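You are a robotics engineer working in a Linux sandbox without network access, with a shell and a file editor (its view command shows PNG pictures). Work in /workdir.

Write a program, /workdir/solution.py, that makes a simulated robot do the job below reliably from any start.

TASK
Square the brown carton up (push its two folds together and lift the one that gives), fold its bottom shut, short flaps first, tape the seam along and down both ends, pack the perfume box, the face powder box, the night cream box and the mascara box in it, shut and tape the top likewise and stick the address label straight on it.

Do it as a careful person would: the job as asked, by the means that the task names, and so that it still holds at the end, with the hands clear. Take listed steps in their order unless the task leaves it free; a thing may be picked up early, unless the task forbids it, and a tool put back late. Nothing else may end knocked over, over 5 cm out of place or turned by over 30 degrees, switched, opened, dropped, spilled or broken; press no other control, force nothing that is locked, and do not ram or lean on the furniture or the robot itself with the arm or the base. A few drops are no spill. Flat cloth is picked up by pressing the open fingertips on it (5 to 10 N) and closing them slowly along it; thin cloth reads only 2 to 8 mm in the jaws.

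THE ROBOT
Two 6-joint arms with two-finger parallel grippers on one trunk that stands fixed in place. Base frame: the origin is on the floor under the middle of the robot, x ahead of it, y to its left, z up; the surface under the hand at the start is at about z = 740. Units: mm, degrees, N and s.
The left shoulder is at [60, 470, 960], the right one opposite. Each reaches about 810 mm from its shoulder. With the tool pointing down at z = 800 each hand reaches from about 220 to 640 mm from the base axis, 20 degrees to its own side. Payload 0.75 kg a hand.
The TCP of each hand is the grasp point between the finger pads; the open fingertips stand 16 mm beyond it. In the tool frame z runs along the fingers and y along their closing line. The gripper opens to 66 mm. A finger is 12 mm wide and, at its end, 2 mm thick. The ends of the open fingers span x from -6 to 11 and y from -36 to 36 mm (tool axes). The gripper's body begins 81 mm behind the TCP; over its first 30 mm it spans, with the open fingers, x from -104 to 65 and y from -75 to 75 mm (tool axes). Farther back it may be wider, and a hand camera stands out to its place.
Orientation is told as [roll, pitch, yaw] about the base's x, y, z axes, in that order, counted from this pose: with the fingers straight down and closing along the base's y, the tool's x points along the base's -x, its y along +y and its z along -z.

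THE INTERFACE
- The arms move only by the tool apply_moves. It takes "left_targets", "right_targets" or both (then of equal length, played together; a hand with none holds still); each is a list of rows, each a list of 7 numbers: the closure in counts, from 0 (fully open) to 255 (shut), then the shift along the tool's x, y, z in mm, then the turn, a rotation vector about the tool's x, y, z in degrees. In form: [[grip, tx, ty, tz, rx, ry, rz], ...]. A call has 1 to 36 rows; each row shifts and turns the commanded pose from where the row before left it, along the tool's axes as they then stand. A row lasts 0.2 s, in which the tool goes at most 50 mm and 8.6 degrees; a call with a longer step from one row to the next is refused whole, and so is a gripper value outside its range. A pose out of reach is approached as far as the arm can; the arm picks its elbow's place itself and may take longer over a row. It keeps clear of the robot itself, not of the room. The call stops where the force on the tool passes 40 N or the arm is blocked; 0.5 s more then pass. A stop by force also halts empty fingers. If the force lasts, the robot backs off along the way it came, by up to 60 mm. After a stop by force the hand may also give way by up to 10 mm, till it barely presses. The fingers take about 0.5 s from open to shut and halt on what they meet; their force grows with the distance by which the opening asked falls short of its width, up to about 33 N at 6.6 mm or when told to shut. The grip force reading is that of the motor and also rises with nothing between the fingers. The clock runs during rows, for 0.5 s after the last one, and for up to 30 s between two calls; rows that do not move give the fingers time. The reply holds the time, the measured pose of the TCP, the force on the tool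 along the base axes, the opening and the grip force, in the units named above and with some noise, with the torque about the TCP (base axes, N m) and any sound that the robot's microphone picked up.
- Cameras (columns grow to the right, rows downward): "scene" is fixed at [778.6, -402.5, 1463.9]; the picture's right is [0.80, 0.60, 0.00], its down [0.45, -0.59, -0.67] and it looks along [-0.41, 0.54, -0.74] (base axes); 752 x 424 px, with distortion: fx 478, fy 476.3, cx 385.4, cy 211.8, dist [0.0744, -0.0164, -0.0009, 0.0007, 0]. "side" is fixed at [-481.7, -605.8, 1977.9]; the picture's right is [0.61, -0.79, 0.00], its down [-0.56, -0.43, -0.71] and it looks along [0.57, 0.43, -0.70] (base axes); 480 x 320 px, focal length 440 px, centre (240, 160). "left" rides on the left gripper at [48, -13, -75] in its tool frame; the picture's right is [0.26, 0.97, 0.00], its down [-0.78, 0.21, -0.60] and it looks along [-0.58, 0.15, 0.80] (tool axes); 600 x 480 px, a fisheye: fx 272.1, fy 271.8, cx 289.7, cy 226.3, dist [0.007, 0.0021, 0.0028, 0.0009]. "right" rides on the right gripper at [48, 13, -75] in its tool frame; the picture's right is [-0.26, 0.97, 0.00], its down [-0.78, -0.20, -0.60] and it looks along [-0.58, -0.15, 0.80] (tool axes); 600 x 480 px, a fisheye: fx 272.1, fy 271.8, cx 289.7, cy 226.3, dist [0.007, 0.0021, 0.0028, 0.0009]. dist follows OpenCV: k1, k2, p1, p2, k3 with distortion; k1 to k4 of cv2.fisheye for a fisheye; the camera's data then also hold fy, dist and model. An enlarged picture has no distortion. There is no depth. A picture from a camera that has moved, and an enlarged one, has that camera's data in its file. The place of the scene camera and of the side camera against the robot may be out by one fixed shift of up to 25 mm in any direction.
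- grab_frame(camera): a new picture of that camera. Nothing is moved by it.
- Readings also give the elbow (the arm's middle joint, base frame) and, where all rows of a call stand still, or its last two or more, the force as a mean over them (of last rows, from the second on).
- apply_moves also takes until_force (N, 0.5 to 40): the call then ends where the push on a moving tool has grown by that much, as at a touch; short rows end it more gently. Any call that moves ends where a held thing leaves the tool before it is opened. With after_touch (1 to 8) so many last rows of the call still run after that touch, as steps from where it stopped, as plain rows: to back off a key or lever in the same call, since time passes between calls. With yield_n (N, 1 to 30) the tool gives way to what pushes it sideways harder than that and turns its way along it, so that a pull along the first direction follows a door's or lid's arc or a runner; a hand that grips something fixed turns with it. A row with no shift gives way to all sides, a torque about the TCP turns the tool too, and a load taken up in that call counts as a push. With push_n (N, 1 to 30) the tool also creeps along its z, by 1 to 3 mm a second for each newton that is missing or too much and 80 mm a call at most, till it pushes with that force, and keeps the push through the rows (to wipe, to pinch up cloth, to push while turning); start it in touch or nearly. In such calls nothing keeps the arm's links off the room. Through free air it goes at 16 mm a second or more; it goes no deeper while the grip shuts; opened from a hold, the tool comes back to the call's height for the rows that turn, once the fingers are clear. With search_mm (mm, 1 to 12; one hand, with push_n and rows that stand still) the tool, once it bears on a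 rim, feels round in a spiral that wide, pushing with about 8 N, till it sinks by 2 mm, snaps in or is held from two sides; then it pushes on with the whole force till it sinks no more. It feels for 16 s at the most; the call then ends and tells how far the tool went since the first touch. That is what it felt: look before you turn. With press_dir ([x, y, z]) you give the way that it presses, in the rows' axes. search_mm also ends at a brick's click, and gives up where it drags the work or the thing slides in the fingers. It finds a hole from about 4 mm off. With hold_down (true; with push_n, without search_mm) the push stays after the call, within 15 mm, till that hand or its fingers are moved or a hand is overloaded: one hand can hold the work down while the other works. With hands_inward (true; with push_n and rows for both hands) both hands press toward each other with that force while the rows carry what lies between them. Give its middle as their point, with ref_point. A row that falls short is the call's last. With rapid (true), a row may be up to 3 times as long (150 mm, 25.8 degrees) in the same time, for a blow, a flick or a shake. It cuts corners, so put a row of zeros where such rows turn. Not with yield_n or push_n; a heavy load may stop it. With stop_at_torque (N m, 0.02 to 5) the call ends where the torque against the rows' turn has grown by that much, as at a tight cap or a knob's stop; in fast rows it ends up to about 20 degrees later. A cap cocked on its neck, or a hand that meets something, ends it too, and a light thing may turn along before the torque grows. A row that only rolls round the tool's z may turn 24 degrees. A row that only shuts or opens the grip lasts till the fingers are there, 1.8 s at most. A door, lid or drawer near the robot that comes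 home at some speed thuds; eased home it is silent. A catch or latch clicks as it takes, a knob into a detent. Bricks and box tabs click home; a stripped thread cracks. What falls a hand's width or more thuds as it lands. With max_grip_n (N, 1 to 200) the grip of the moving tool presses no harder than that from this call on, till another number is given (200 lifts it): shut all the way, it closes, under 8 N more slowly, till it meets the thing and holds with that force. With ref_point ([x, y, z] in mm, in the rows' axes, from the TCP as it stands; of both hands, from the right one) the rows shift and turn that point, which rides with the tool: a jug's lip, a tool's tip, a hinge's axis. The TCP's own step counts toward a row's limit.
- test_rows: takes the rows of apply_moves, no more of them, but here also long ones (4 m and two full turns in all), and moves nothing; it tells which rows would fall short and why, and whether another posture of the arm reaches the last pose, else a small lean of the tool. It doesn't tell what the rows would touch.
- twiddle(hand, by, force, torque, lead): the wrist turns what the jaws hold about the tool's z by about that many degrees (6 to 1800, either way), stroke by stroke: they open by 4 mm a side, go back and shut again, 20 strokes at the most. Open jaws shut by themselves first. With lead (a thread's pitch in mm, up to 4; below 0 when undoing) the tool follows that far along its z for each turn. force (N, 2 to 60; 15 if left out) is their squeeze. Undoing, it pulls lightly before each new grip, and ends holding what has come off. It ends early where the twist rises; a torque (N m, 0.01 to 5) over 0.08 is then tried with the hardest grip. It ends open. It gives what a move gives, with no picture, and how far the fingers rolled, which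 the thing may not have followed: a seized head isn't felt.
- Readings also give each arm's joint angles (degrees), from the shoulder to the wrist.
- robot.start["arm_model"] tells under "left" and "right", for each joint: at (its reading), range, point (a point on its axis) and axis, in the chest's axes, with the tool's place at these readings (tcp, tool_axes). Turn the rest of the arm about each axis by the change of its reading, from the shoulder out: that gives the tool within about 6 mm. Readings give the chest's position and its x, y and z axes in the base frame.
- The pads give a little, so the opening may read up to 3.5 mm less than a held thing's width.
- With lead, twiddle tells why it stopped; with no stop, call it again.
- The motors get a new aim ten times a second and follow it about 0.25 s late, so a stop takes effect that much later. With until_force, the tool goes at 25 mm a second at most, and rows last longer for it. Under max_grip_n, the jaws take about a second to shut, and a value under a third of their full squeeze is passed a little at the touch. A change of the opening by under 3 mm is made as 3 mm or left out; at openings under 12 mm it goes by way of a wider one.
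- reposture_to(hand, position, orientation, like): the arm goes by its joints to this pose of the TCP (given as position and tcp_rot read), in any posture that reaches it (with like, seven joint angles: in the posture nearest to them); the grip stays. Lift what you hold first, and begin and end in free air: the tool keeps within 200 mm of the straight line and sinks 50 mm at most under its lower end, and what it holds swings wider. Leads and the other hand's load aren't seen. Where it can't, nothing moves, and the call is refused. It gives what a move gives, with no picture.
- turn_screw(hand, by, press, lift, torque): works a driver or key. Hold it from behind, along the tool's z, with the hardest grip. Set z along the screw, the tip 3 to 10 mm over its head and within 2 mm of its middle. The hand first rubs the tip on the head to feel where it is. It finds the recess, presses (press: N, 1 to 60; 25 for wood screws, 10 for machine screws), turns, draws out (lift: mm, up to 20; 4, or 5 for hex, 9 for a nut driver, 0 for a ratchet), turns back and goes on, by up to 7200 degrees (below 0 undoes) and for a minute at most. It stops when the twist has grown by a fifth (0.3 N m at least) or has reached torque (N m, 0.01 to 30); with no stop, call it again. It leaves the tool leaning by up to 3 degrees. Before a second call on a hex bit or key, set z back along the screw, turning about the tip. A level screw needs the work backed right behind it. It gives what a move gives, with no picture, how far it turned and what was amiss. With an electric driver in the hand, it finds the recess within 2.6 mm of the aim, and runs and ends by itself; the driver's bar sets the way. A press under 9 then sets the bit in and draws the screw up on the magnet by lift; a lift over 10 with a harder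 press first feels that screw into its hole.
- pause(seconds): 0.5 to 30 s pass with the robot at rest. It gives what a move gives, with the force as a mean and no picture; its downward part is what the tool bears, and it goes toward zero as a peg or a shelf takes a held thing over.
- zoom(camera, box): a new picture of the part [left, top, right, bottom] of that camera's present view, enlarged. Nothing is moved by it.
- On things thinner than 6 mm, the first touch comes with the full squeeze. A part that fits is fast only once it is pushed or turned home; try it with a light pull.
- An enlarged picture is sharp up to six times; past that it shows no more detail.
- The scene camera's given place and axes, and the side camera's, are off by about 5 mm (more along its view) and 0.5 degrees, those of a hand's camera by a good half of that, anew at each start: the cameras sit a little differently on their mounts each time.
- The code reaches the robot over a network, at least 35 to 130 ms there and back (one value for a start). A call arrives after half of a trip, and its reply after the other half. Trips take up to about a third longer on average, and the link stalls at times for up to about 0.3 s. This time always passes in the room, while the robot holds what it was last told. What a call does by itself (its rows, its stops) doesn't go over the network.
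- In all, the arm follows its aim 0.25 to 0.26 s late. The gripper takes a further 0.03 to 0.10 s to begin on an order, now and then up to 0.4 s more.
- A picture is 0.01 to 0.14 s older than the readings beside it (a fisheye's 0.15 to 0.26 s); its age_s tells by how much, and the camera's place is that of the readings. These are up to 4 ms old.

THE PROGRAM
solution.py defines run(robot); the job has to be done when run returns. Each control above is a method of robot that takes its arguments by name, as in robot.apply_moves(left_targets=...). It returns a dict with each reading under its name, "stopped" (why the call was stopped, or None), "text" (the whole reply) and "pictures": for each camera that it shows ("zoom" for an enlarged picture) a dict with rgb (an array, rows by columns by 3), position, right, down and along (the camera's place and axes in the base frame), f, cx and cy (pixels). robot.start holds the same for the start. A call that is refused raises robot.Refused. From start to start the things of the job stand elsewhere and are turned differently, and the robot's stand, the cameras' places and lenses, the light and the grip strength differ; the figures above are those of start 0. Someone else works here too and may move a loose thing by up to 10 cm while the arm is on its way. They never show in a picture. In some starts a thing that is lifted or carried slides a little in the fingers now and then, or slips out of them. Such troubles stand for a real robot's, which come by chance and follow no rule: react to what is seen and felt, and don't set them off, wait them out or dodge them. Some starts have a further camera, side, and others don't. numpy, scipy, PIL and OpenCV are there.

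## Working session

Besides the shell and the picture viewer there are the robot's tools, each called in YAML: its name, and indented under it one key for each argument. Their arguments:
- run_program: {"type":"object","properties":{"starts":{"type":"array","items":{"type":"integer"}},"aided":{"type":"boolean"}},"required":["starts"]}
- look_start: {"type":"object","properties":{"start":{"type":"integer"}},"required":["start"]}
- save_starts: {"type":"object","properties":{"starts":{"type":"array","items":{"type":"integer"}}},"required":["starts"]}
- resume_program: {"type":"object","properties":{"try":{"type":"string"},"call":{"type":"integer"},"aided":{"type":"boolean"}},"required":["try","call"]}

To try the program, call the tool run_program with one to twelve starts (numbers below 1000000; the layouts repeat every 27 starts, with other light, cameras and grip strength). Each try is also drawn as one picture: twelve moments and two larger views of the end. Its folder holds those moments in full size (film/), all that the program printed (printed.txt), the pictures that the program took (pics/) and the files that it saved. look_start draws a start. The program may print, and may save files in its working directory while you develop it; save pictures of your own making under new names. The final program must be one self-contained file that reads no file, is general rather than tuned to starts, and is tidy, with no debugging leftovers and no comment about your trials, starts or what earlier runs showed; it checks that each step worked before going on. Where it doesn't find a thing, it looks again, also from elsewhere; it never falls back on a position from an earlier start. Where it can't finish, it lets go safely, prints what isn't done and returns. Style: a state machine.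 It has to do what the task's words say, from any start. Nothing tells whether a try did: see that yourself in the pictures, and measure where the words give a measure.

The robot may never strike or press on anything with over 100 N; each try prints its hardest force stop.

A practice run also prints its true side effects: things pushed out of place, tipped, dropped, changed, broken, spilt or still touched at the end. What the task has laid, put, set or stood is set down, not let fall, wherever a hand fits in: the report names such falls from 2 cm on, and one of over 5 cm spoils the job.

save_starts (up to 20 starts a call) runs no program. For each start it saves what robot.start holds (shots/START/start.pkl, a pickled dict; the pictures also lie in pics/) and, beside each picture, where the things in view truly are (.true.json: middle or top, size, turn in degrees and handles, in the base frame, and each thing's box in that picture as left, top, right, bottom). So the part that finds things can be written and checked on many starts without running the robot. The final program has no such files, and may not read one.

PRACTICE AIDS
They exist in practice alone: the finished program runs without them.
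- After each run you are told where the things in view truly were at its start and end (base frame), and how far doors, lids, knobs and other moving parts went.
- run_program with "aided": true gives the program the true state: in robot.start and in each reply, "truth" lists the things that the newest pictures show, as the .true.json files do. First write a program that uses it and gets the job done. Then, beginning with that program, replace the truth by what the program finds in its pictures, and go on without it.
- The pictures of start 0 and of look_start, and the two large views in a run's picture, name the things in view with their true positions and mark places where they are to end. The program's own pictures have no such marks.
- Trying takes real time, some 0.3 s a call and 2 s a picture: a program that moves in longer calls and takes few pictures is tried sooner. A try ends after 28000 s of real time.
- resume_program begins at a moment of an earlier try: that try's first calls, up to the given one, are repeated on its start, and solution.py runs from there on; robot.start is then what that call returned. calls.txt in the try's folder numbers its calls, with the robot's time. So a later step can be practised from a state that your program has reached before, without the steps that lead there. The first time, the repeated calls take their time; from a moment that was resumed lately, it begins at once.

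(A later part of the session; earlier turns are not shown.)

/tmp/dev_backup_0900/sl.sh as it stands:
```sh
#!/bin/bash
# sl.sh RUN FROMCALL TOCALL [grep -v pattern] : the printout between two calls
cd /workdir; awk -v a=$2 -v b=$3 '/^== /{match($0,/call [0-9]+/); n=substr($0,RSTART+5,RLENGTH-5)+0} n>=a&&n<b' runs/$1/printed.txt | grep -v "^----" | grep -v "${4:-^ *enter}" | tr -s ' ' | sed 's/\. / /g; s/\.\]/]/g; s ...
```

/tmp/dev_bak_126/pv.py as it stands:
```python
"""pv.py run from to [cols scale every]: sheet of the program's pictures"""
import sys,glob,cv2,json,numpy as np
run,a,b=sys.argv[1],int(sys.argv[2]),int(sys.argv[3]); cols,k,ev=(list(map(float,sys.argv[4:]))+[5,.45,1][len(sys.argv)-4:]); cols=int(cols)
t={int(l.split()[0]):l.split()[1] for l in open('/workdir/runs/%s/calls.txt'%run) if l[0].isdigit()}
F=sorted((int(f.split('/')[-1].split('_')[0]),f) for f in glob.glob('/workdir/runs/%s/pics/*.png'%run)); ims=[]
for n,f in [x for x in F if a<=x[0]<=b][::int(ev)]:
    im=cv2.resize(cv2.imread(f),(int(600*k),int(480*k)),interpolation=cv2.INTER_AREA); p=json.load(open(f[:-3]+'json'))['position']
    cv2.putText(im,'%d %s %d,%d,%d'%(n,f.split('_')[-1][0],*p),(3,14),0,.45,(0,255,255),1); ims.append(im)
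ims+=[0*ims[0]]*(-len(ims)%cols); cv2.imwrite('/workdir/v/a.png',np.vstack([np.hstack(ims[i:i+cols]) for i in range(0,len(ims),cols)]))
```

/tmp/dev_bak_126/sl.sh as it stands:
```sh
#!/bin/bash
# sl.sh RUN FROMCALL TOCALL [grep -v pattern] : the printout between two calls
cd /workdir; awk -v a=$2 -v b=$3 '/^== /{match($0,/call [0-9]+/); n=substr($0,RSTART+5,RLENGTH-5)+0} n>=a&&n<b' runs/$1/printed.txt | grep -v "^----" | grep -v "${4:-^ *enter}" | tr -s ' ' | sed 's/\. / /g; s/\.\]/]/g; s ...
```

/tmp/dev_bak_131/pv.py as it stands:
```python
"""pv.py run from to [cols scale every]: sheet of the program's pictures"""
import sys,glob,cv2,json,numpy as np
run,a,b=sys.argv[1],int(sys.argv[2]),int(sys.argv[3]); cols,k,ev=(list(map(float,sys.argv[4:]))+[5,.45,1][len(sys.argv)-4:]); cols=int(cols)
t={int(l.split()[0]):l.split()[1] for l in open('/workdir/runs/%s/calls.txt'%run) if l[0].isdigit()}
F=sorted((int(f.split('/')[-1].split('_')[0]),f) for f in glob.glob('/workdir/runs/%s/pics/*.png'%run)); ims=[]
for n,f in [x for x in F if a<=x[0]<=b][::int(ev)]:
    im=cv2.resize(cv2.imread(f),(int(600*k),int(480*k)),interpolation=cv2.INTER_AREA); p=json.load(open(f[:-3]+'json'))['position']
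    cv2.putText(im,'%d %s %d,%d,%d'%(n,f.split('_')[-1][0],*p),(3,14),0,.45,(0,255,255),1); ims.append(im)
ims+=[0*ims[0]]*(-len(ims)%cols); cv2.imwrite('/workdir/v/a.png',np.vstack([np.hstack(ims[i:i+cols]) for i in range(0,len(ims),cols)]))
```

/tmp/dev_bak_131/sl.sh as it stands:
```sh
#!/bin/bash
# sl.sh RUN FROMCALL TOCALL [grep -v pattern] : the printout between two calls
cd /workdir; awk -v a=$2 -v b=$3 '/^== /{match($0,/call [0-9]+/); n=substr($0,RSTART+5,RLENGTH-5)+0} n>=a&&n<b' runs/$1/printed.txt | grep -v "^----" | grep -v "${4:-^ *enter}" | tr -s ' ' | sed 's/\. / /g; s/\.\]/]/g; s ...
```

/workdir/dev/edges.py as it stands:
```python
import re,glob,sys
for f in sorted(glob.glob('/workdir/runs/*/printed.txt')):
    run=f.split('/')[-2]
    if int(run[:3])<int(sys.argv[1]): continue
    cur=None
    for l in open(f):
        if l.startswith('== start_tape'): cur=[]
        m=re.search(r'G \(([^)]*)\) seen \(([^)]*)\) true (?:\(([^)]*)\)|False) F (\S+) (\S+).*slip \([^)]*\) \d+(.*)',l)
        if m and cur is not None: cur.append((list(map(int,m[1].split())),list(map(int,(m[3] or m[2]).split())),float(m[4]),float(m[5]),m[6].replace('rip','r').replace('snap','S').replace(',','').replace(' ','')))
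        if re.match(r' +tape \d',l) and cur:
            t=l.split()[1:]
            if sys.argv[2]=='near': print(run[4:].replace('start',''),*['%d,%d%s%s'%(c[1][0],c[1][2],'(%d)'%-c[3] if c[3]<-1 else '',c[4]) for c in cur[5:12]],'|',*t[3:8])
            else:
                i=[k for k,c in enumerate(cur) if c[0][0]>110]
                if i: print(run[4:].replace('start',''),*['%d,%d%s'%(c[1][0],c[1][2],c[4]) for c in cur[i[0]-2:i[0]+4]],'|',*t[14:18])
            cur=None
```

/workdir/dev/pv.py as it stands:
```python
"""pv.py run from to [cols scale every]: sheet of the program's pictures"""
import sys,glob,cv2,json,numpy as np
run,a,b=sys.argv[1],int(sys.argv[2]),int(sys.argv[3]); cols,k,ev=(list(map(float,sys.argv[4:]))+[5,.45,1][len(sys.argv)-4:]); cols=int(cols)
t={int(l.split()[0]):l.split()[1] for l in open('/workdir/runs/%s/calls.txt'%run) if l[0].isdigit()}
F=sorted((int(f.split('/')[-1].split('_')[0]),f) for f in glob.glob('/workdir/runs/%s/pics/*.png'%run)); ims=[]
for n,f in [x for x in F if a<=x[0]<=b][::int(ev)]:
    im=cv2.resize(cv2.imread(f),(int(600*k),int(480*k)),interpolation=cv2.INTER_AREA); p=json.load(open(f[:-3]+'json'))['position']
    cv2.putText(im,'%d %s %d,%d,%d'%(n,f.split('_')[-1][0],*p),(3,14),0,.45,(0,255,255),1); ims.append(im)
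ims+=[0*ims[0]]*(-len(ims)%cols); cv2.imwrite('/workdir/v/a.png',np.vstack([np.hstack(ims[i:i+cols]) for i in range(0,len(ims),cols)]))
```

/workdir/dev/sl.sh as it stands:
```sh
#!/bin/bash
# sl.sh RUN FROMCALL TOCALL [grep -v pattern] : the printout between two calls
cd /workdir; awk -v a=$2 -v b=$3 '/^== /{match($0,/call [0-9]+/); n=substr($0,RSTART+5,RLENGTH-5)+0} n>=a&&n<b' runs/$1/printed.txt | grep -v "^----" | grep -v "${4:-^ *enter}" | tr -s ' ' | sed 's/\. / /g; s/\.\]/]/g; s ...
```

View /workdir/v/a.png

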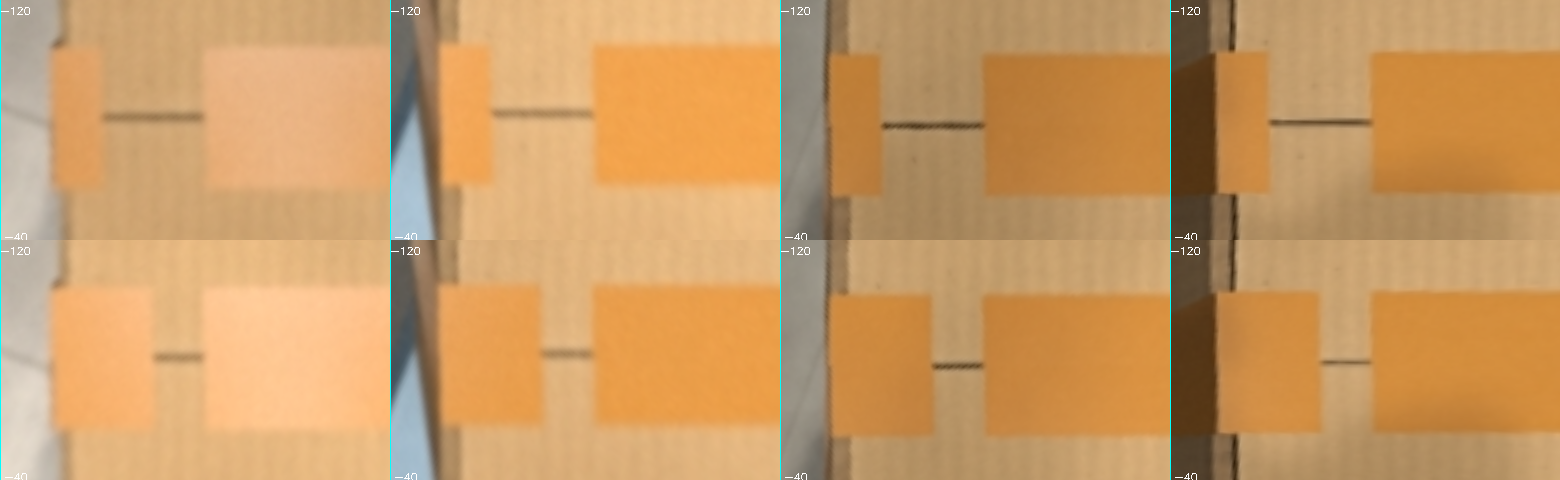

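```bash
cd /workdir; python3 dev/edges.py 120 far | awk '{split($5,a,","); split($6,b,","); printf "%d>%d,%d ", a[2],b[1],b[2]; if ($10<8||$11<8||$12<8) printf "[%s gap] ",$1}'; echo; W=150 dev/sl.sh 132_start167 1057 1110 "^ T \|travel" ; for r in 132_start186 132_start190; do grep -B3 -A1 "== put_gun_back" runs/$r/printed.txt | grep -v "heard\|G (124\|^--\|^==" | tr -s ' ' | cut -c1-120; done
```

```text
28>123,17 36>123,24 35>117,28 36>115,29 35>118,32 32>118,28 36>114,33 37>114,29 61>73,60 [93 gap] 44>117,34 30>115,22 36>114,29 31>117,25 29>118,19 35>116,15 35>114,27 38>119,33 34>118,31 32>117,16 34>117,19 30>117,29 36>116,29 36>121,29 35>119,31 32>114,23 38>114,28 37>121,26 30>118,16 33>114,28 37>114,29 33>114,29 39>114,34 35>114,21 28>114,12 39>117,36 29>118,29 38>116,26 34>116,23 33>120,20 28>119,21 34>113,31 38>111,23 35>113,26 33>114,31 36>120,25 35>122,29 26>124,9 35>123,20 29>119,22 36>120,18 31>114,21 39>117,18 41>116,35 34>115,27 41>114,29 41>113,38 31>123,26 30>122,23 32>119,25 18>118,9 [167 gap] 54>124,43 32>115,29 30>117,20 34>118,28 33>116,27 38>115,32 35>125,23 35>123,32 28>123,20 41>124,33 38>114,34 31>114,16 31>116,23 37>119,23 41>112,28 35>112,24 36>115,23 36>115,33 27>119,19 46>85,60 30>119,25 
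== take_label (call 1057, 1775 s)
 label [-0.3 -1.1 0.4] 0.93
 enter right 3 [13 17 157 -14 -58 92] [16 13 148 -13 -46 95] -13
take_label: no room for the right hand
 T [366 151 789] hd 24.7 up 1.00 ft=90 rt=90 rw=90 snap
== back_off (call 1067, 1785 s)
== take_label (call 1068, 1786 s)
 label [-0.1 0.1 -0 ] 0.93
 enter right 3 [13 17 157 -14 -58 92] [16 13 148 -13 -46 95] -13
take_label: no room for the right hand
 T [366 151 789] hd 24.7 up 1.00 ft=90 rt=90 rw=90
== back_off (call 1078, 1796 s)
== take_label (call 1079, 1797 s)
 label [-0 0.1 -0.1] 0.93
 enter right 3 [13 17 157 -13 -58 92] [16 13 148 -13 -46 95] -14
take_label: no room for the right hand
 T [366 151 789] hd 24.7 up 1.00 ft=90 rt=90 rw=90
== back_off (call 1089, 1807 s)
== take_label (call 1090, 1808 s)
 label [-0 -0.2 0.1] 0.93
 enter right 3 [13 17 157 -14 -58 92] [16 13 148 -13 -46 95] -14
 [1104 stop: stopped in row 1 (right hand): the force on the tool passed its limit ]
take_label: the right arm is not where it was sent
 T [367 151 787] hd 24.8 up 1.00 bw=90 ft=90 rt=90 rw=90
 G (156 19 62 0 0) seen (161 -1 29 63) true (159 6 29 63) F -0.8 -3.5 w 20.5 slip (2 2 -1 -4) 92
 enter left 0 [ -9. 16. 96. 76. 117. 107.] [ 6. 40. 92. 0. 48. -12.] 22
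 G (156 19 62 0 0) seen (167 0 21 65) true (165 6 20 64) F -0.4 0.7 w 21.1 slip (5 3 5 -7) 95
 enter left 0 [ -9. 16. 100. 81. 116. 107.] [ 6. 42. 87. -1. 56. -10.] 33
put_gun_back: stopped in row 17 (left hand): the held thing left the tool; the commanded pose is now the measured one
 T [384. 102. 787.] hd 20.5 up 1.00 bb=90 bt=90 bw=90 ft=90 lt=90 lw=90 rb=90 rt=90 rw=90 snap
 G (156 19 62 0 0) seen (171 3 17 66) true (167 4 15 64) F -1.1 -1.7 w 20.5 slip (2 3 -1 -7) 93
 enter left 2 [-14. 3. 117. 83. 103. 100.] [ 14. 23. 125. 0. 32. 13.] 15
 G (156 19 62 0 0) seen (169 2 24 66) true (162 -1 23 64) F -0.6 -0.7 w 19.4 slip (4 8 -2 -7) 90
 enter left 0 [-12. 3. 115. 82. 102. 106.] [ 14. 22. 127. -1. 28. 18.] 44
```

```bash
cd /workdir; awk '$1>=1108 && $1<=1130' runs/132_start186/calls.txt | cut -c1-110; W=150 dev/sl.sh 132_start186 1108 1135 "xxx"; python3 dev/pv.py 132_start186 1160 1190 6 .42 1; grep -h "^tape gun" runs/132_start186/printed.txt
```

```text
1108 1778.5 s apply_moves
1109 1779.9 s apply_moves
1110 1781.1 s apply_moves
1111 1782.1 s apply_moves
1112 1786.6 s apply_moves
1113 1787.9 s pause
1114 1789.0 s pause
1115 1789.0 s grab_frame
1116 1790.0 s apply_moves
1117 1792.0 s apply_moves
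1118 1793.0 s pause
1119 1794.1 s pause
1120 1794.9 s apply_moves
1121 1796.8 s apply_moves
1122 1801.8 s apply_moves
1123 1807.3 s apply_moves
1124 1810.3 s apply_moves
1125 1811.4 s pause
1126 1811.4 s grab_frame
1127 1814.3 s apply_moves
1128 1815.3 s pause
1129 1815.4 s grab_frame
1130 1818.5 s apply_moves
== put_gun_back (call 1108, 1776 s)
 enter left 0 [-9 16 100 81 116 107] [6 42 87 -1 56 -10] 33
 [1115 stop: stopped in row 17 (left hand): the held thing left the tool; the comma]
put_gun_back: stopped in row 17 (left hand): the held thing left the tool; the commanded pose is now the measured one
 T [384 102 787] hd 20.5 up 1.00 bb=90 bt=90 bw=90 ft=90 lt=90 lw=90 rb=90 rt=90 rw=90 snap
== back_off (call 1118, 1789 s)
== put_gun_back (call 1121, 1793 s)
== check_tape (call 1122, 1794 s)
 carton [388.9 98 19.8 90.7 88.9 90 87.8 90 ] 0.95 [0.3 0.2 0.2 0.3 1.4 3 1.5 3 ]
 true-seen [-399.1 39.9 -787.4] [0 0 -19.8] ft=90
 tape 34 40 42 44 64 63 65 66 66 67 68 72 72 72 70 75 30 30 30 30
tape gun [482.4 436.3 -21. ] 0.81
```

View /workdir/v/a.png

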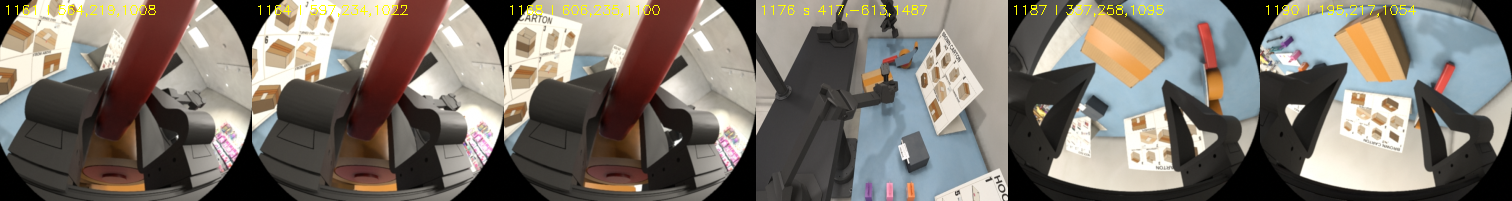

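```bash
cd /workdir && wc -l dev/core.py dev/p_*.py && grep -n "def \|^class " dev/p_6job.py
```

```text
   427 dev/core.py
    26 dev/p_1cam.py
   196 dev/p_2room.py
   241 dev/p_3see.py
   288 dev/p_4scout.py
   328 dev/p_5ways.py
   208 dev/p_5yplan.py
   997 dev/p_6job.py
  2711 total
14:class Job:
17:    def __init__(self, robot):
29:    def advance(self):
41:    def tick(self, step):
45:    def back_off(self):
66:    def put_back(self, arm):
75:    def give_up(self):
82:    def finish(self):
86:    def take_up(self, arm, name, hand, height):
93:    def let_go(self, arm, width, *ways, step=15):
100:    def survey(self):
115:    def find_things(self):
120:        def sure(name, found, least):
140:    def note_box(self, box):
144:    def lies_flat(self):
147:    def search_box(self):
176:    def measure_carton(self, sights, shape, guess, spread):
190:    def reach_box(self, arm, box, paths, grip):
201:    def take_box(self, arm, box, grips):
213:    def check_held(arm, box):
217:    def set_box(self, arm, box, grip, height=45.0):
228:    def relay_place(self, box, grip):
234:    def shove_box(self, arm, box, paths):
242:    def fetch(self, box):
263:    def count_stroke(self, or_else):
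269:    def clear(self):
279:    def drag(self):
292:    def stroke(self, start, end):
309:    def at_folds(self, key, **where):
312:    def fold_tips(self):
316:    def press_folds(self, keys, least=0.0, **where):
323:    def reach_folds(self, keys, jaws, **where):
332:    def square(self):
361:    def square_on(self):
370:    def overbend(self):
375:        def press(keys):
390:    def check_square(self):
392:        def shape(x):
403:    def stand_up(self):
424:    def grip_flap(self, arm, hand):
430:    def check_flap(arm):
438:    def turned(self):
442:    def see_carton(self, arms, views=((30, 110), (55, 170, 30)), down=()):
455:    def press(self, rows):
460:    def enter(self, arm, poses, grip):
464:    def enter_any(self, arm, path, choices, grip):
468:    def move(self, arm, *poses, **options):
471:    def push_flap(self, arm, hand, which, start, end, newtons):
486:    def check_arrived(or_else, *arms):
490:    def note_flaps(self, *angles):
494:    def crease_flaps(self):
513:    def fold_short_flaps(self):
532:    def hold_short_flaps(self):
537:        def overlaps():
557:    def trap_short_flaps(self):
562:        def path(lean):
574:    def bend_right_flap(self, start, end):
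577:    def reach_left_flap(self):
585:    def fold_long_flaps(self):
604:    def press_left_flap(self):
614:    def shut_lid(self):
618:        def path(along):
634:    def beside_seam(self):
640:    def note_gun(self, pose):
643:    def take_gun(self):
671:    def search_gun(self):
679:    def has_gun(self):
682:    def check_gun(self):
687:    def gun_grip(self):
691:    def gun_hand(self, gun):
697:    def see_gun(self):
712:    def roll(self, *keys, step=5.0, axes=EY):
725:    def aim_gun(self):
738:    def start_tape(self):
753:    def run_tape(self):
775:    def put_gun_back(self):
792:    def check_tape(self):
811:    def tip_over(self):
822:        def carry(steps):
838:    def set_upright(self):
855:    def spread_flaps(self):
879:    def pack(self):
897:    def note_packed(self, name, sight):
911:    def see_label(self):
925:    def take_label(self):
945:    def lay_label(self):
967:    def dab(self, along, width):
975:    def press_label(self):
981:    def check_label(self):
993:def run(robot):
```

```bash
cd /workdir && ls && ls tries 2>/dev/null | tail -20; df -h . | tail -1; cat dev/sl.sh
```

```text
__pycache__
dev
pics
runs
shots
solution.py
start0
v
/dev/vda        252G   18G   64G  22% /
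#!/bin/bash
# sl.sh RUN FROMCALL TOCALL [grep -v pattern] : the printout between two calls
cd /workdir; awk -v a=$2 -v b=$3 '/^== /{match($0,/call [0-9]+/); n=substr($0,RSTART+5,RLENGTH-5)+0} n>=a&&n<b' runs/$1/printed.txt | grep -v "^----" | grep -v "${4:-^ *enter}" | tr -s ' ' | sed 's/\. / /g; s/\.\]/]/g; s/\[ /[/g' | cut -c1-${W:-150}
```

```bash
cd /workdir && sed -n 1,100p dev/p_6job.py
```

```text
# ---------------------------------------------------------------- the job

TRIES = 5      # of one state
BACK_TO = {"find_things": "survey", "clear": "search_box", "square": "check_square", "square_on": "check_square",
           "overbend": "check_square", "stand_up": "check_square", "hold_short_flaps": "fold_short_flaps",
           "trap_short_flaps": "fold_short_flaps", "fold_long_flaps": "press_left_flap", "shut_lid": "press_left_flap",
           "aim_gun": "put_gun_back", "start_tape": "put_gun_back", "run_tape": "put_gun_back", "check_tape": "press_left_flap",
           "pack": "search_box", "lay_label": "take_label"}
"""Where the job is taken up again after a state has failed, if not at that state."""


class Job:
    """The state machine: each state does one step, checks it and names the next state."""

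    def __init__(self, robot):
        self.rig = Rig(robot)
        self.left, self.right = self.rig.arms
        self.room = Room(self.rig)
        self.scout = Scout(self.rig, self.room)
        self.state = self.again = "survey"
        self.troubles, self.strokes = Counter(), 0
        self.holding, self.taken = dict.fromkeys(self.rig.arms), {}
        self.boxes, self.sought, self.piles = {}, None, Counter()
        self.to_do = ["square the carton up", "shut and tape its bottom", *["pack the " + name for name in PACKING],
                      "shut and tape its top", "stick the label straight on it"]

    def advance(self):
        state = self.state
        self.room.leeway = 4 + 4 * self.troubles[state]
        try:
            self.state = getattr(self, state)()
        except (Trouble, self.rig.robot.Refused) as why:
            print("%s: %s" % (state, why))
            self.troubles[state] += 1
            if state != "back_off":
                self.again = BACK_TO.get(state, state) if self.troubles[state] < TRIES else "give_up"
            self.state = "back_off" if self.troubles["back_off"] + self.troubles["give_up"] < 2 * TRIES else "done"

    def tick(self, step):
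        self.to_do = [other for other in self.to_do if other != step]
        self.troubles.clear()

    def back_off(self):
        """After a step that failed, put a box or the carton back and get the hands off the work, unless they are needed."""
        for arm in self.rig.arms:
            name, held = self.holding[arm], arm.grip == SHUT and arm.width > 0.8
            if name == "gun" and held:
                self.rig.move(arm, arm.pose.shifted(max(TABLE + 330 - arm.pose.p[2], 0) * EZ), step=15)
            elif name in self.taken and held:
                self.put_back(arm)
            elif name not in ("lid", "right flap", "label"):
                if name in self.boxes:
                    self.note_box(self.boxes[name].at(place_of(arm.pose)))
                elif name:
                    self.room.blocks[name] = self.taken[name][1]
                self.holding[arm], self.room.carried[arm], arm.load = None, np.zeros((0, 4)), NO_LOAD
                if arm.pose.p[2] < TABLE + 260:
                    if arm.grip > 200:
                        self.rig.set_grip({arm: opening(arm.width + 14)})
                    ways = [way for way in (arm.pose.back(35), arm.pose.back(35).shifted(40 * EZ)) if arm.slack(way) > 3]
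                    self.rig.move(arm, arm.goal, *ways, step=15)
        return self.again

    def put_back(self, arm):
        """Set what the hand holds down where it was taken."""
        name = self.holding[arm]
        hand, thing = self.taken[name]
        self.room.enter(arm, [from_above(hand, 50)], None, tuple(self.room.blocks)[1:])
        self.rig.move(arm, hand, step=6)
        self.let_go(arm, arm.width + 14, hand.back(45))
        self.room.blocks[name] = thing

    def give_up(self):
        """Put the gun back, let go of the lid and get both hands clear."""
        self.put_gun_back()
        self.holding[self.right] = None
        self.back_off()
        return "finish"

    def finish(self):
        self.scout.park(*self.rig.arms)
        return "done"

    def take_up(self, arm, name, hand, height):
        """Lift the thing that the hand has gripped at this pose."""
        thing = self.room.blocks.pop(name)
        self.holding[arm], self.taken[name] = name, (hand, thing)
        self.room.carried[arm] = placed(hand.inv(), thinned(balls_of(getattr(thing, "blocks", [thing])), 18))
        self.rig.move(arm, hand.shifted(height * EZ), step=15)

    def let_go(self, arm, width, *ways, step=15):
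        self.rig.set_grip({arm: opening(width)})
        self.holding[arm], self.room.carried[arm] = None, np.zeros((0, 4))
        self.rig.move(arm, *ways, step=step)

    # ---- finding out where things are

    def survey(self):
```

```bash
cd /workdir && sed -n 436,997p dev/p_6job.py | sed -n 1,380p
```

```text
    @property
    def turned(self):
        """Whether the carton has been turned over, so that its top flaps are the open ones."""
        return self.stance.p[2] < ON_FLAPS

    def see_carton(self, arms, views=((30, 110), (55, 170, 30)), down=()):
        """Measure where the carton is and how its flaps stand, some of which should be down; returns the pictures."""
        down = np.isin(ALL_FLAPS, down)
        sights = self.scout.look_round(arms, self.carton @ (30 * EZ), views, 330)
        x = self.measure_carton(sights, lambda x: carton_blocks(lying(x) @ self.stance, x[3], x[4:], [90 * self.turned] * 4),
                                (*place_of(self.carton @ self.stance.inv()), self.shear, *np.where(down, 90, self.flaps)),
                                (10, 10, 5, 3, *np.where(down, 3, 12)))
        self.carton, self.shear, self.flaps = lying(x) @ self.stance, x[3], np.where(down, self.flaps, x[4:])
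        check_carton(self)  # DEV
        if np.any(x[4:][down] < 80):
            raise Trouble("the flaps are not down")
        return sights

    def press(self, rows):
        """Play rows of a pose and a push of the fingertips, both in the carton's frame."""
        self.rig.play({arm: [self.carton @ pose for pose, _ in steps] for arm, steps in rows.items()},
                      pushes={arm: [(self.carton.R @ force, TIP) for _, force in steps] for arm, steps in rows.items()})

    def enter(self, arm, poses, grip):
        """Go to the first of these poses of the carton's frame, so that the arm can follow them all."""
        self.room.enter(arm, [[self.carton @ pose for pose in poses]], grip)

    def enter_any(self, arm, path, choices, grip):
        """The same for the path of the first choice that suits the arm; returns that choice."""
        return choices[self.room.enter(arm, [[self.carton @ pose for pose in path(choice)] for choice in choices], grip)]

    def move(self, arm, *poses, **options):
        self.rig.move(arm, *[self.carton @ pose for pose in poses], **options)

    def push_flap(self, arm, hand, which, start, end, newtons):
        """Push a flap on, with as much force as it takes, while the other hand's grip bears the sideways push; returns the force."""
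        holder = self.right if arm is self.left else self.left
        angles = [*np.linspace(start, end, int(abs(end - start) / 9) + 2), end]
        for leg in zip(angles, angles[1:]):
            tips = [self.carton @ hand(angle) for angle in np.linspace(*leg, 3)[1:]]
            way = self.carton.R @ into_flap(which, leg[1], 1.0)
            self.rig.play({arm: tips, holder: [holder.goal]},
                          pushes={arm: (newtons * way, TIP), holder: (newtons * way * (-1, -1, 0), holder.goal.inv() @ tips[-1] @ TIP)})
            behind = arm.goal @ TIP - arm.pose @ TIP + (holder.pose.p - holder.goal.p) * (1, 1, 0)
            print(" %d:%.1f(%d,%d)" % (leg[1], newtons, (arm.goal @ TIP - arm.pose @ TIP) @ way, (holder.pose.p - holder.goal.p) @ way), end="")  # DEV
            newtons = np.clip(newtons + behind @ way / 6, -14, 14)
        return newtons

    @staticmethod
    def check_arrived(or_else, *arms):
        if any(arm.pose.gap(arm.goal)[0] > 14 for arm in arms):
            raise Trouble(or_else)

    def note_flaps(self, *angles):
        self.flaps = vec(angles)
        self.room.blocks["carton"] = Group(carton_blocks(self.carton, self.shear, angles, [90 * self.turned] * 4))

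    def crease_flaps(self):
        """Bend each short flap between the fingers; a push on them as they are would shear the carton flat."""
        rig, left = self.rig, self.left
        self.see_carton(rig.arms)
        for which in (NEAR, FAR):
            if self.flaps[which] > SPRUNG - 5:
                continue
            angles = np.r_[np.linspace(self.flaps[which], CREASED, 9), np.linspace(CREASED, SPRUNG, 4)]
            grips = [creasing(which, angle, self.shear) for angle in angles]
            self.enter(left, [grips[0].back(55), *grips, grips[-1].back(55)], opening(40))
            self.grip_flap(left, self.carton @ grips[0])
            self.carton = lying(self.plan.station, self.carton.p[2]) @ Pose(6 * EX * (not self.turned))      # folding draws the empty one back
            self.move(left, grips[0], step=5, turn=2)
            self.press({left: [(grip, -2 * EZ) for grip in grips]})
            report(self, "creased")  # DEV
            self.let_go(left, 26, self.carton @ grips[-1].back(55))
            self.note_flaps(*np.where(np.arange(4) == which, SPRUNG, self.flaps))
        return "fold_short_flaps"

    def fold_short_flaps(self):
        """Fold both short flaps at once."""
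        rig, left, right = self.rig, self.left, self.right
        self.see_carton(rig.arms)
        self.carton, self.shear = self.carton @ Pose(R=rot((self.shear - 90) / 2 * EZ)), 90.0
        hands = {left: (FAR, on_far_flap, OPEN), right: (NEAR, on_near_flap, SHUT)}
        keys = {}
        for arm, (which, hand, grip) in hands.items():
            start = self.flaps[which]
            self.enter(arm, from_above(hand(start, 22), 45) + [hand(a) for a in (start, 50, 105)], grip)
            self.move(arm, hand(start, 22), step=15)
            keys[arm] = [(start, 8, 0), (start, 0, 0), *[(max(a, start), 0, n) for a, n in FOLDING]]
        rig.settle({arm: self.carton @ hand(self.flaps[which], 8) for arm, (which, hand, _) in hands.items()}, 1.5)
        self.press({arm: [(hand(angle, off), into_flap(which, angle, newtons)) for angle, off, newtons in stepped(keys[arm], 4)]
                    for arm, (which, hand, _) in hands.items()})
        report(self, "short")  # DEV
        self.flaps[[FAR, NEAR]] = HALF_OPEN
        return "hold_short_flaps"

    def hold_short_flaps(self):
        """Slide the left hand along till it has a finger on each short flap, which frees the right one."""
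        left, right, back = self.left, self.right, 0.0
        holding = [(on_near_flap(100), vec(1, 0, -3.5))]

        def overlaps():
            edges = flap_edges(self.scout.shot(left), Pose(left.pose @ TIP, self.carton.R))
            print("   edges", edges)  # DEV
            return 35 - edges * (-1, 1)

        for _ in range(5):
            ahead = np.clip(np.nan_to_num(overlaps()[1] - 5), -20, 20)
            if abs(ahead) < 1.5:
                break
            self.press({left: [(on_far_flap(88, 0, back + t * ahead), -vec(np.sign(ahead), 0, 1)) for t in np.linspace(0, 1, 8)], right: holding})
            back += ahead
        self.press({left: [(on_far_flap(92, 0, back), -down * EZ) for down in (1, 2, 3, 4)]})
        self.move(right, on_near_flap(92, 12), on_near_flap(92, 12).back(70), step=12)
        report(self, "R off")  # DEV
        if not np.all(np.abs(overlaps() - 5) < 9):
            raise Trouble("a short flap has come up")
        self.carton = self.carton.shifted(self.carton.R @ ((13 - back) * EX))
        self.see_carton([right], down=(FAR, NEAR))
        return "trap_short_flaps"

    def trap_short_flaps(self):
        """Fold the right flap far enough to keep the short ones down."""
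        rig, left, right = self.rig, self.left, self.right
        start = self.flaps[RIGHT]

        def path(lean):
            return head_on(flap_grip(RIGHT, start, lean=lean), 65) + [flap_grip(RIGHT, angle, lean=lean) for angle in (38, TRAPPING)]

        self.lean = self.enter_any(right, path, (60, 55, 50, 45, 65, 70), opening(30))
        self.grip_flap(right, self.carton @ path(self.lean)[1])
        self.bend_right_flap(start, TRAPPING)
        report(self, "right 65")  # DEV
        self.check_flap(right)
        rig.move(left, left.goal.shifted(15 * EZ), left.goal.shifted(95 * EZ), step=12)
        self.note_flaps(AJAR, 88, self.flaps[LEFT], 88)
        return "fold_long_flaps"

    def bend_right_flap(self, start, end):
        self.move(self.right, *[flap_grip(RIGHT, angle, lean=self.lean) for angle in np.linspace(start, end, 8)], turn=3)

    def reach_left_flap(self):
        """Bring the left hand up to the left flap; returns that flap's angle."""
        start = self.flaps[LEFT]
        self.enter(self.left, from_above(on_left_flap(start, 30), 45) + [on_left_flap(a) for a in (start, 50, 90)], SHUT)
        self.move(self.left, on_left_flap(start, 30), step=15)
        self.move(self.left, on_left_flap(start), step=5)
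        return start

    def fold_long_flaps(self):
        """Fold the left flap down, while the right hand steadies the carton by the right one and makes way with it."""
        left, right = self.left, self.right
        start = self.reach_left_flap()
        newtons = self.push_flap(left, on_left_flap, LEFT, start, max(start, 30), 2.0 if self.turned else 5.0)
        report(self, "left")  # DEV
        self.check_arrived("the left flap does not give", left)
        self.bend_right_flap(TRAPPING, 38)
        self.push_flap(left, on_left_flap, LEFT, max(start, 30), 80, newtons)
        self.press({left: [(on_left_flap(angle), -7 * EZ) for angle in (83, 87, 90)], right: [(self.carton.inv() @ right.goal, 0 * EZ)]})
        report(self, "left")  # DEV
        self.check_arrived("the left flap does not go down", left)
        self.flaps[LEFT] = HALF_OPEN
        self.carton = self.carton.shifted((right.pose.p - right.goal.p) * (1, 1, 0))
        self.let_go(right, 18, right.goal.back(70))
        report(self, "R out")  # DEV
        self.note_flaps(AJAR, 90, HALF_OPEN, 90)
        return "shut_lid"

    def press_left_flap(self):
        """Press the left flap down again, after the long flaps have been let go without tape on them."""
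        self.see_carton(self.rig.arms, down=(FAR, NEAR))
        if self.flaps[LEFT] < 25:
            self.flaps[RIGHT] = AJAR
            return "trap_short_flaps"
        keys = stepped([(self.reach_left_flap(), 0), (90, 2), (90, 7)], 6)
        self.press({self.left: [(on_left_flap(angle), -newtons * EZ) for angle, newtons in keys]})
        return "shut_lid"

    def shut_lid(self):
        """Push the right flap down and hold both long flaps with the right hand."""
        rig, left, right = self.rig, self.left, self.right

        def path(along):
            return [straddling(22, along).back(30), *[straddling(angle, along) for angle in (22, 45, 70, 90)], self.beside_seam]

        along = self.enter_any(right, path, (50, 35, 20), OPEN)
        self.move(right, straddling(22, along), step=12)
        keys = stepped([(22, 0), (45, 1), (70, 6), (90, 14), (90, 14)], 5)
        self.press({right: [(straddling(angle, along), -newtons * EZ) for angle, newtons in keys]})
        self.flaps[RIGHT] = max(self.flaps[RIGHT], HALF_OPEN)
        self.check_arrived("the flaps do not go down", right)
        rig.move(left, left.goal.back(20), left.goal.back(70), step=15)
        report(self, "held")  # DEV
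        self.see_carton([left], ((30, 110), (55, 170, 30), (45, 60, -30)), ALL_FLAPS)
        self.holding[right] = "lid"
        return "take_gun"

    @property
    def beside_seam(self):
        """Where the right hand can hold the carton while the gun runs over it."""
        return next((pose for pose in map(beside_seam, (10, -10, -30)) if self.right.slack(self.carton @ pose) > 12), beside_seam(-50))

    # ---- taping

    def note_gun(self, pose):
        self.gun, self.room.blocks["gun"] = pose, Group(gun_blocks(pose))

    def take_gun(self):
        """Grip the tape gun as it lies, roll it upright and see how it sits in the fingers."""
        rig, left = self.rig, self.left
        for _ in range(3):
            hands = [gun @ GUN_GRIP for gun in gun_rising(self.gun, self.plan.slide(self.gun)) + [gun_aloft(self.gun)]]
            self.room.enter(left, [from_above(hands[0], 110) + hands[1:]], opening(58), ("gun", "table", "clutter"))
            place, share, _ = fit_gun([self.scout.shot(left)], place_of(self.gun))
            print("   gun", place - place_of(self.gun), round(share, 2))  # DEV
            if share > 0.5:
                break
            self.search_gun()
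        else:
            raise Trouble("the tape gun does not stay in sight")
        self.note_gun(lying(place, GUN_Z))
        hands = [gun @ GUN_GRIP for gun in gun_rising(self.gun, self.plan.slide(self.gun)) + [gun_aloft(self.gun)]]
        rig.settle({left: hands[0].shifted(52 * EZ)})
        rig.move(left, hands[0], step=10)
        for force in (12, 200):
            rig.set_grip({left: SHUT}, force)
        self.check_gun()
        self.take_up(left, "gun", hands[0], 0)
        rig.play({left: hands[1:16]})
        left.load = GUN_LOAD
        rig.move(left, *hands[16:], step=18, turn=5)
        self.slip = np.zeros(6)
        self.see_gun()
        return "aim_gun"

    def search_gun(self):
        sights = self.scout.look_round([self.left], self.gun @ vec(90, 0, 0), ((10, 150), (30, 100), (25, -150)), 330)
        place, share = find_gun(sights, (self.gun.p[:2] - 150, vec(450, 350)))
        if share < 0.3:
            raise Trouble("the tape gun is not to be seen")
        self.gun_home = lying(place, GUN_Z)
        self.note_gun(self.gun_home)

    def has_gun(self):
        return 17 < self.left.width < 34

    def check_gun(self):
        if not self.has_gun():
            raise Trouble("the tape gun is not in the hand")

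    @property
    def gun_grip(self):
        """The hand's pose on the gun; making up for all of its cocking would pry the fingers open."""
        return slipped(np.r_[self.slip[:5], np.clip(self.slip[5], -4, 4)])

    def gun_hand(self, gun):
        """The hand's pose for this pose of the gun on the carton; where the arm cannot manage that, the gun goes a little askew."""
        left = self.left
        hands = [self.carton @ gun @ Pose().turned(angle * EY, ROLLER) @ self.gun_grip for angle in sorted(range(-24, 25, 2), key=abs)]
        return next((hand for hand in hands if np.hypot(*left.wrist(hand)[:2]) < GUN_REACH and left.ik(hand, left.q_goal)[1] < 1), hands[0])

    def see_gun(self):
        """Measure how the gun sits in the fingers; returns whether the picture showed it."""
        self.check_gun()
        sight, hand, best, slip = self.scout.shot(self.left), self.left.pose, 0.5, self.slip
        for turn, shift in product((0, -8, 8, -16, 16), (0, 4, -4)):
            x, share, _ = fit([sight], lambda x: gun_reds(hand @ slipped(x).inv()), slip * (1, 0, 1, 0, 1, 1) + (0, 0, shift, 0, turn, 0),
                              (3, 0.7, 3, 1.2, 6, 4), "reddish", (10, 6, 3, 2), 4.0, "not reddish")
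            worth = share - 0.01 * abs(x[4] - slip[4])
            if worth > best:
                best, self.slip = worth, x
            if share > 0.82:
                break
        self.share = best  # DEV
        return best > 0.5

    def roll(self, *keys, step=5.0, axes=EY):
        """Take the gun's roller through these keys, steering it along these axes; returns where it has got to."""
        left = self.left
        for *place, along, up in keys:
            gun = gun_at(*place, self.swing).shifted(self.steering)
            self.rig.move(left, self.gun_hand(gun), step=step, turn=3,
                          push=(self.carton.R @ (along * cross(gun.R[:, 2], EZ) + up * EZ), self.gun_grip.inv() @ ROLLER))
            self.see_gun()
            reached, meant = (self.carton.inv() @ hand @ slipped(self.slip).inv() @ ROLLER for hand in (left.pose, left.goal))
            self.steering += 0.6 * axes * (np.clip(meant - reached, -13, 13) - self.steering)
            gunrep(self, vec(*place, along, up).round())  # DEV
        return reached

    def aim_gun(self):
        """Bring the roller before the near end; a gun that has turned far in the fingers is better taken anew."""
        rig, left = self.rig, self.left
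        paths = {swing: [self.gun_hand(gun_at(*key, swing)) for key in TAPING] for swing in (2, 5, 8, 11)}
        self.swing = next((swing for swing, path in paths.items() if left.courses(path)), max(paths))
        self.room.enter(left, [paths[self.swing]], None, ("carton", "table", "clutter"))
        if not (self.see_gun() and abs(self.slip[4]) < 13) and self.troubles["aim_gun"] < 2:
            raise Trouble("the tape gun has turned in the fingers")
        print("   aimed", self.slip, self.swing)  # DEV
        rig.move(left, self.gun_hand(gun_at(*TAPING[1], self.swing)), step=12)
        rig.settle({left: left.goal}, 1.5)
        return "start_tape"

    def start_tape(self):
        """Lay the tape up the near end and onto the lid; it rips off the roll as it is laid, and snaps where a strip ends."""
        rig, self.steering = self.rig, np.zeros(3)
        rig.move(self.right, self.right.goal, push=(-14 * EZ, TIP))
        self.roll(*AGAINST_THE_END)
        rig.heard.clear()
        self.roll(UP_THE_END[0])
        del rig.heard["snap"]      # of the scrap laid as the roller came against the wall
        self.roll(*UP_THE_END[1:])
        caught = rig.heard["rip"]
        self.roll(*ONTO_THE_LID)
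        if not caught or rig.heard["snap"] and self.troubles["start_tape"] < 2:
            raise Trouble("the tape has not caught")
        return "run_tape"

    def run_tape(self):
        """With the right hand beside the seam, lay the tape along it and down the far end, and cut it."""
        rig, left, right = self.rig, self.left, self.right
        self.holding[right], beside = "right flap", self.beside_seam
        rig.move(right, right.goal.shifted(15 * EZ), step=5)
        self.move(right, (self.carton.inv() @ right.goal).shifted(-70 * EY), beside.shifted(15 * EZ), beside.shifted(10 * EZ), step=15)
        self.press({right: [(beside.shifted(up * EZ), -newtons * EZ) for up, newtons in stepped([(10, 0), (0, 0), (0, 18)], 3)]})
        higher = np.clip(self.roll(*ALONG_THE_SEAM[:-1], step=7, axes=EX + EY)[2] - TOP, -8, 5)      # than the lid was thought to be
        self.roll(ALONG_THE_SEAM[-1], step=7)
        self.steering[[0, 2]] = 0, higher
        self.roll(OVER_THE_EDGE[0], step=4)
        while self.roll(*OVER_THE_EDGE[1:], step=4)[2] > TOP + higher - 15 and self.steering[0] < 20:
            self.steering[0] += 8      # the roller is still on the lid
        for depth in range(11, 70, 7):
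            if self.roll((ENDS, LID - depth, 20, -7, -1.5), step=3)[2] < LID + higher - LEG + 5:
                break
        self.steering[2] += max(LEG - 6 - depth, 0)
        self.roll(*CUTTING)
        rig.move(left, self.gun_hand(gun_at(ENDS + 40, LID + 60, 60)), step=15)
        print("   heard", rig.heard)  # DEV
        return "put_gun_back"

    def put_gun_back(self):
        """Roll the gun down onto its side where it was found."""
        rig, left, gun = self.rig, self.left, self.gun_home
        then = "take_gun" if self.holding[self.right] == "lid" else "check_tape"
        if self.holding[left] != "gun":
            return then
        self.see_gun()
        guns = [gun_aloft(gun)] + gun_rising(gun, self.plan.slide(gun))[::-1]
        paths = [[off_the_table(pose @ self.gun_grip.toward(GUN_GRIP, share)) for pose in guns] for share in (0, 0.5, 1)]
        hands = paths[self.room.enter(left, paths, None, ("table", "clutter"))]
        rig.move(left, hands[1].shifted(10 * EZ), *hands[2:8], step=18, turn=5)
        left.load = NO_LOAD
        rig.play({left: hands[8:]})
        self.let_go(left, 50, hands[-1].shifted(80 * EZ))
        self.note_gun(gun)
        return then

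    def check_tape(self):
        """Let go of the carton and see whether the tape runs all the way; if not, the seam is taped again."""
        if self.holding[self.right]:
            above = self.right.goal.shifted(20 * EZ)
            self.let_go(self.right, 66, above, above.back(60), step=12)
        sights = self.see_carton(self.rig.arms, down=ALL_FLAPS)
        with suppress(Trouble):
            sights += self.scout.look_round([self.left], self.carton @ vec(LENGTH / 2, 0, 20), ((50, 50, 150),), 200)
        near_end, seam, far_end = np.split(tape_shown(sights, self.carton, LEG - 10), (4, -4))
        if seam.any():
            self.flaps[:] = 90
        if near_end.all() and seam.all() and far_end.all():
            self.tick("shut and tape its " + ("top" if self.turned else "bottom"))
        elif self.troubles["check_tape"] < 2 or not seam.any():
            raise Trouble("the tape does not run all the way")
        return "take_label" if self.turned else "tip_over"

    # ---- turning the carton over and packing it

    def tip_over(self):
        """Take the carton between both hands and lay it on its far end."""
        rig = self.rig
        self.see_carton(rig.arms, ((30, 110),))
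        start = place_of(self.carton)
```

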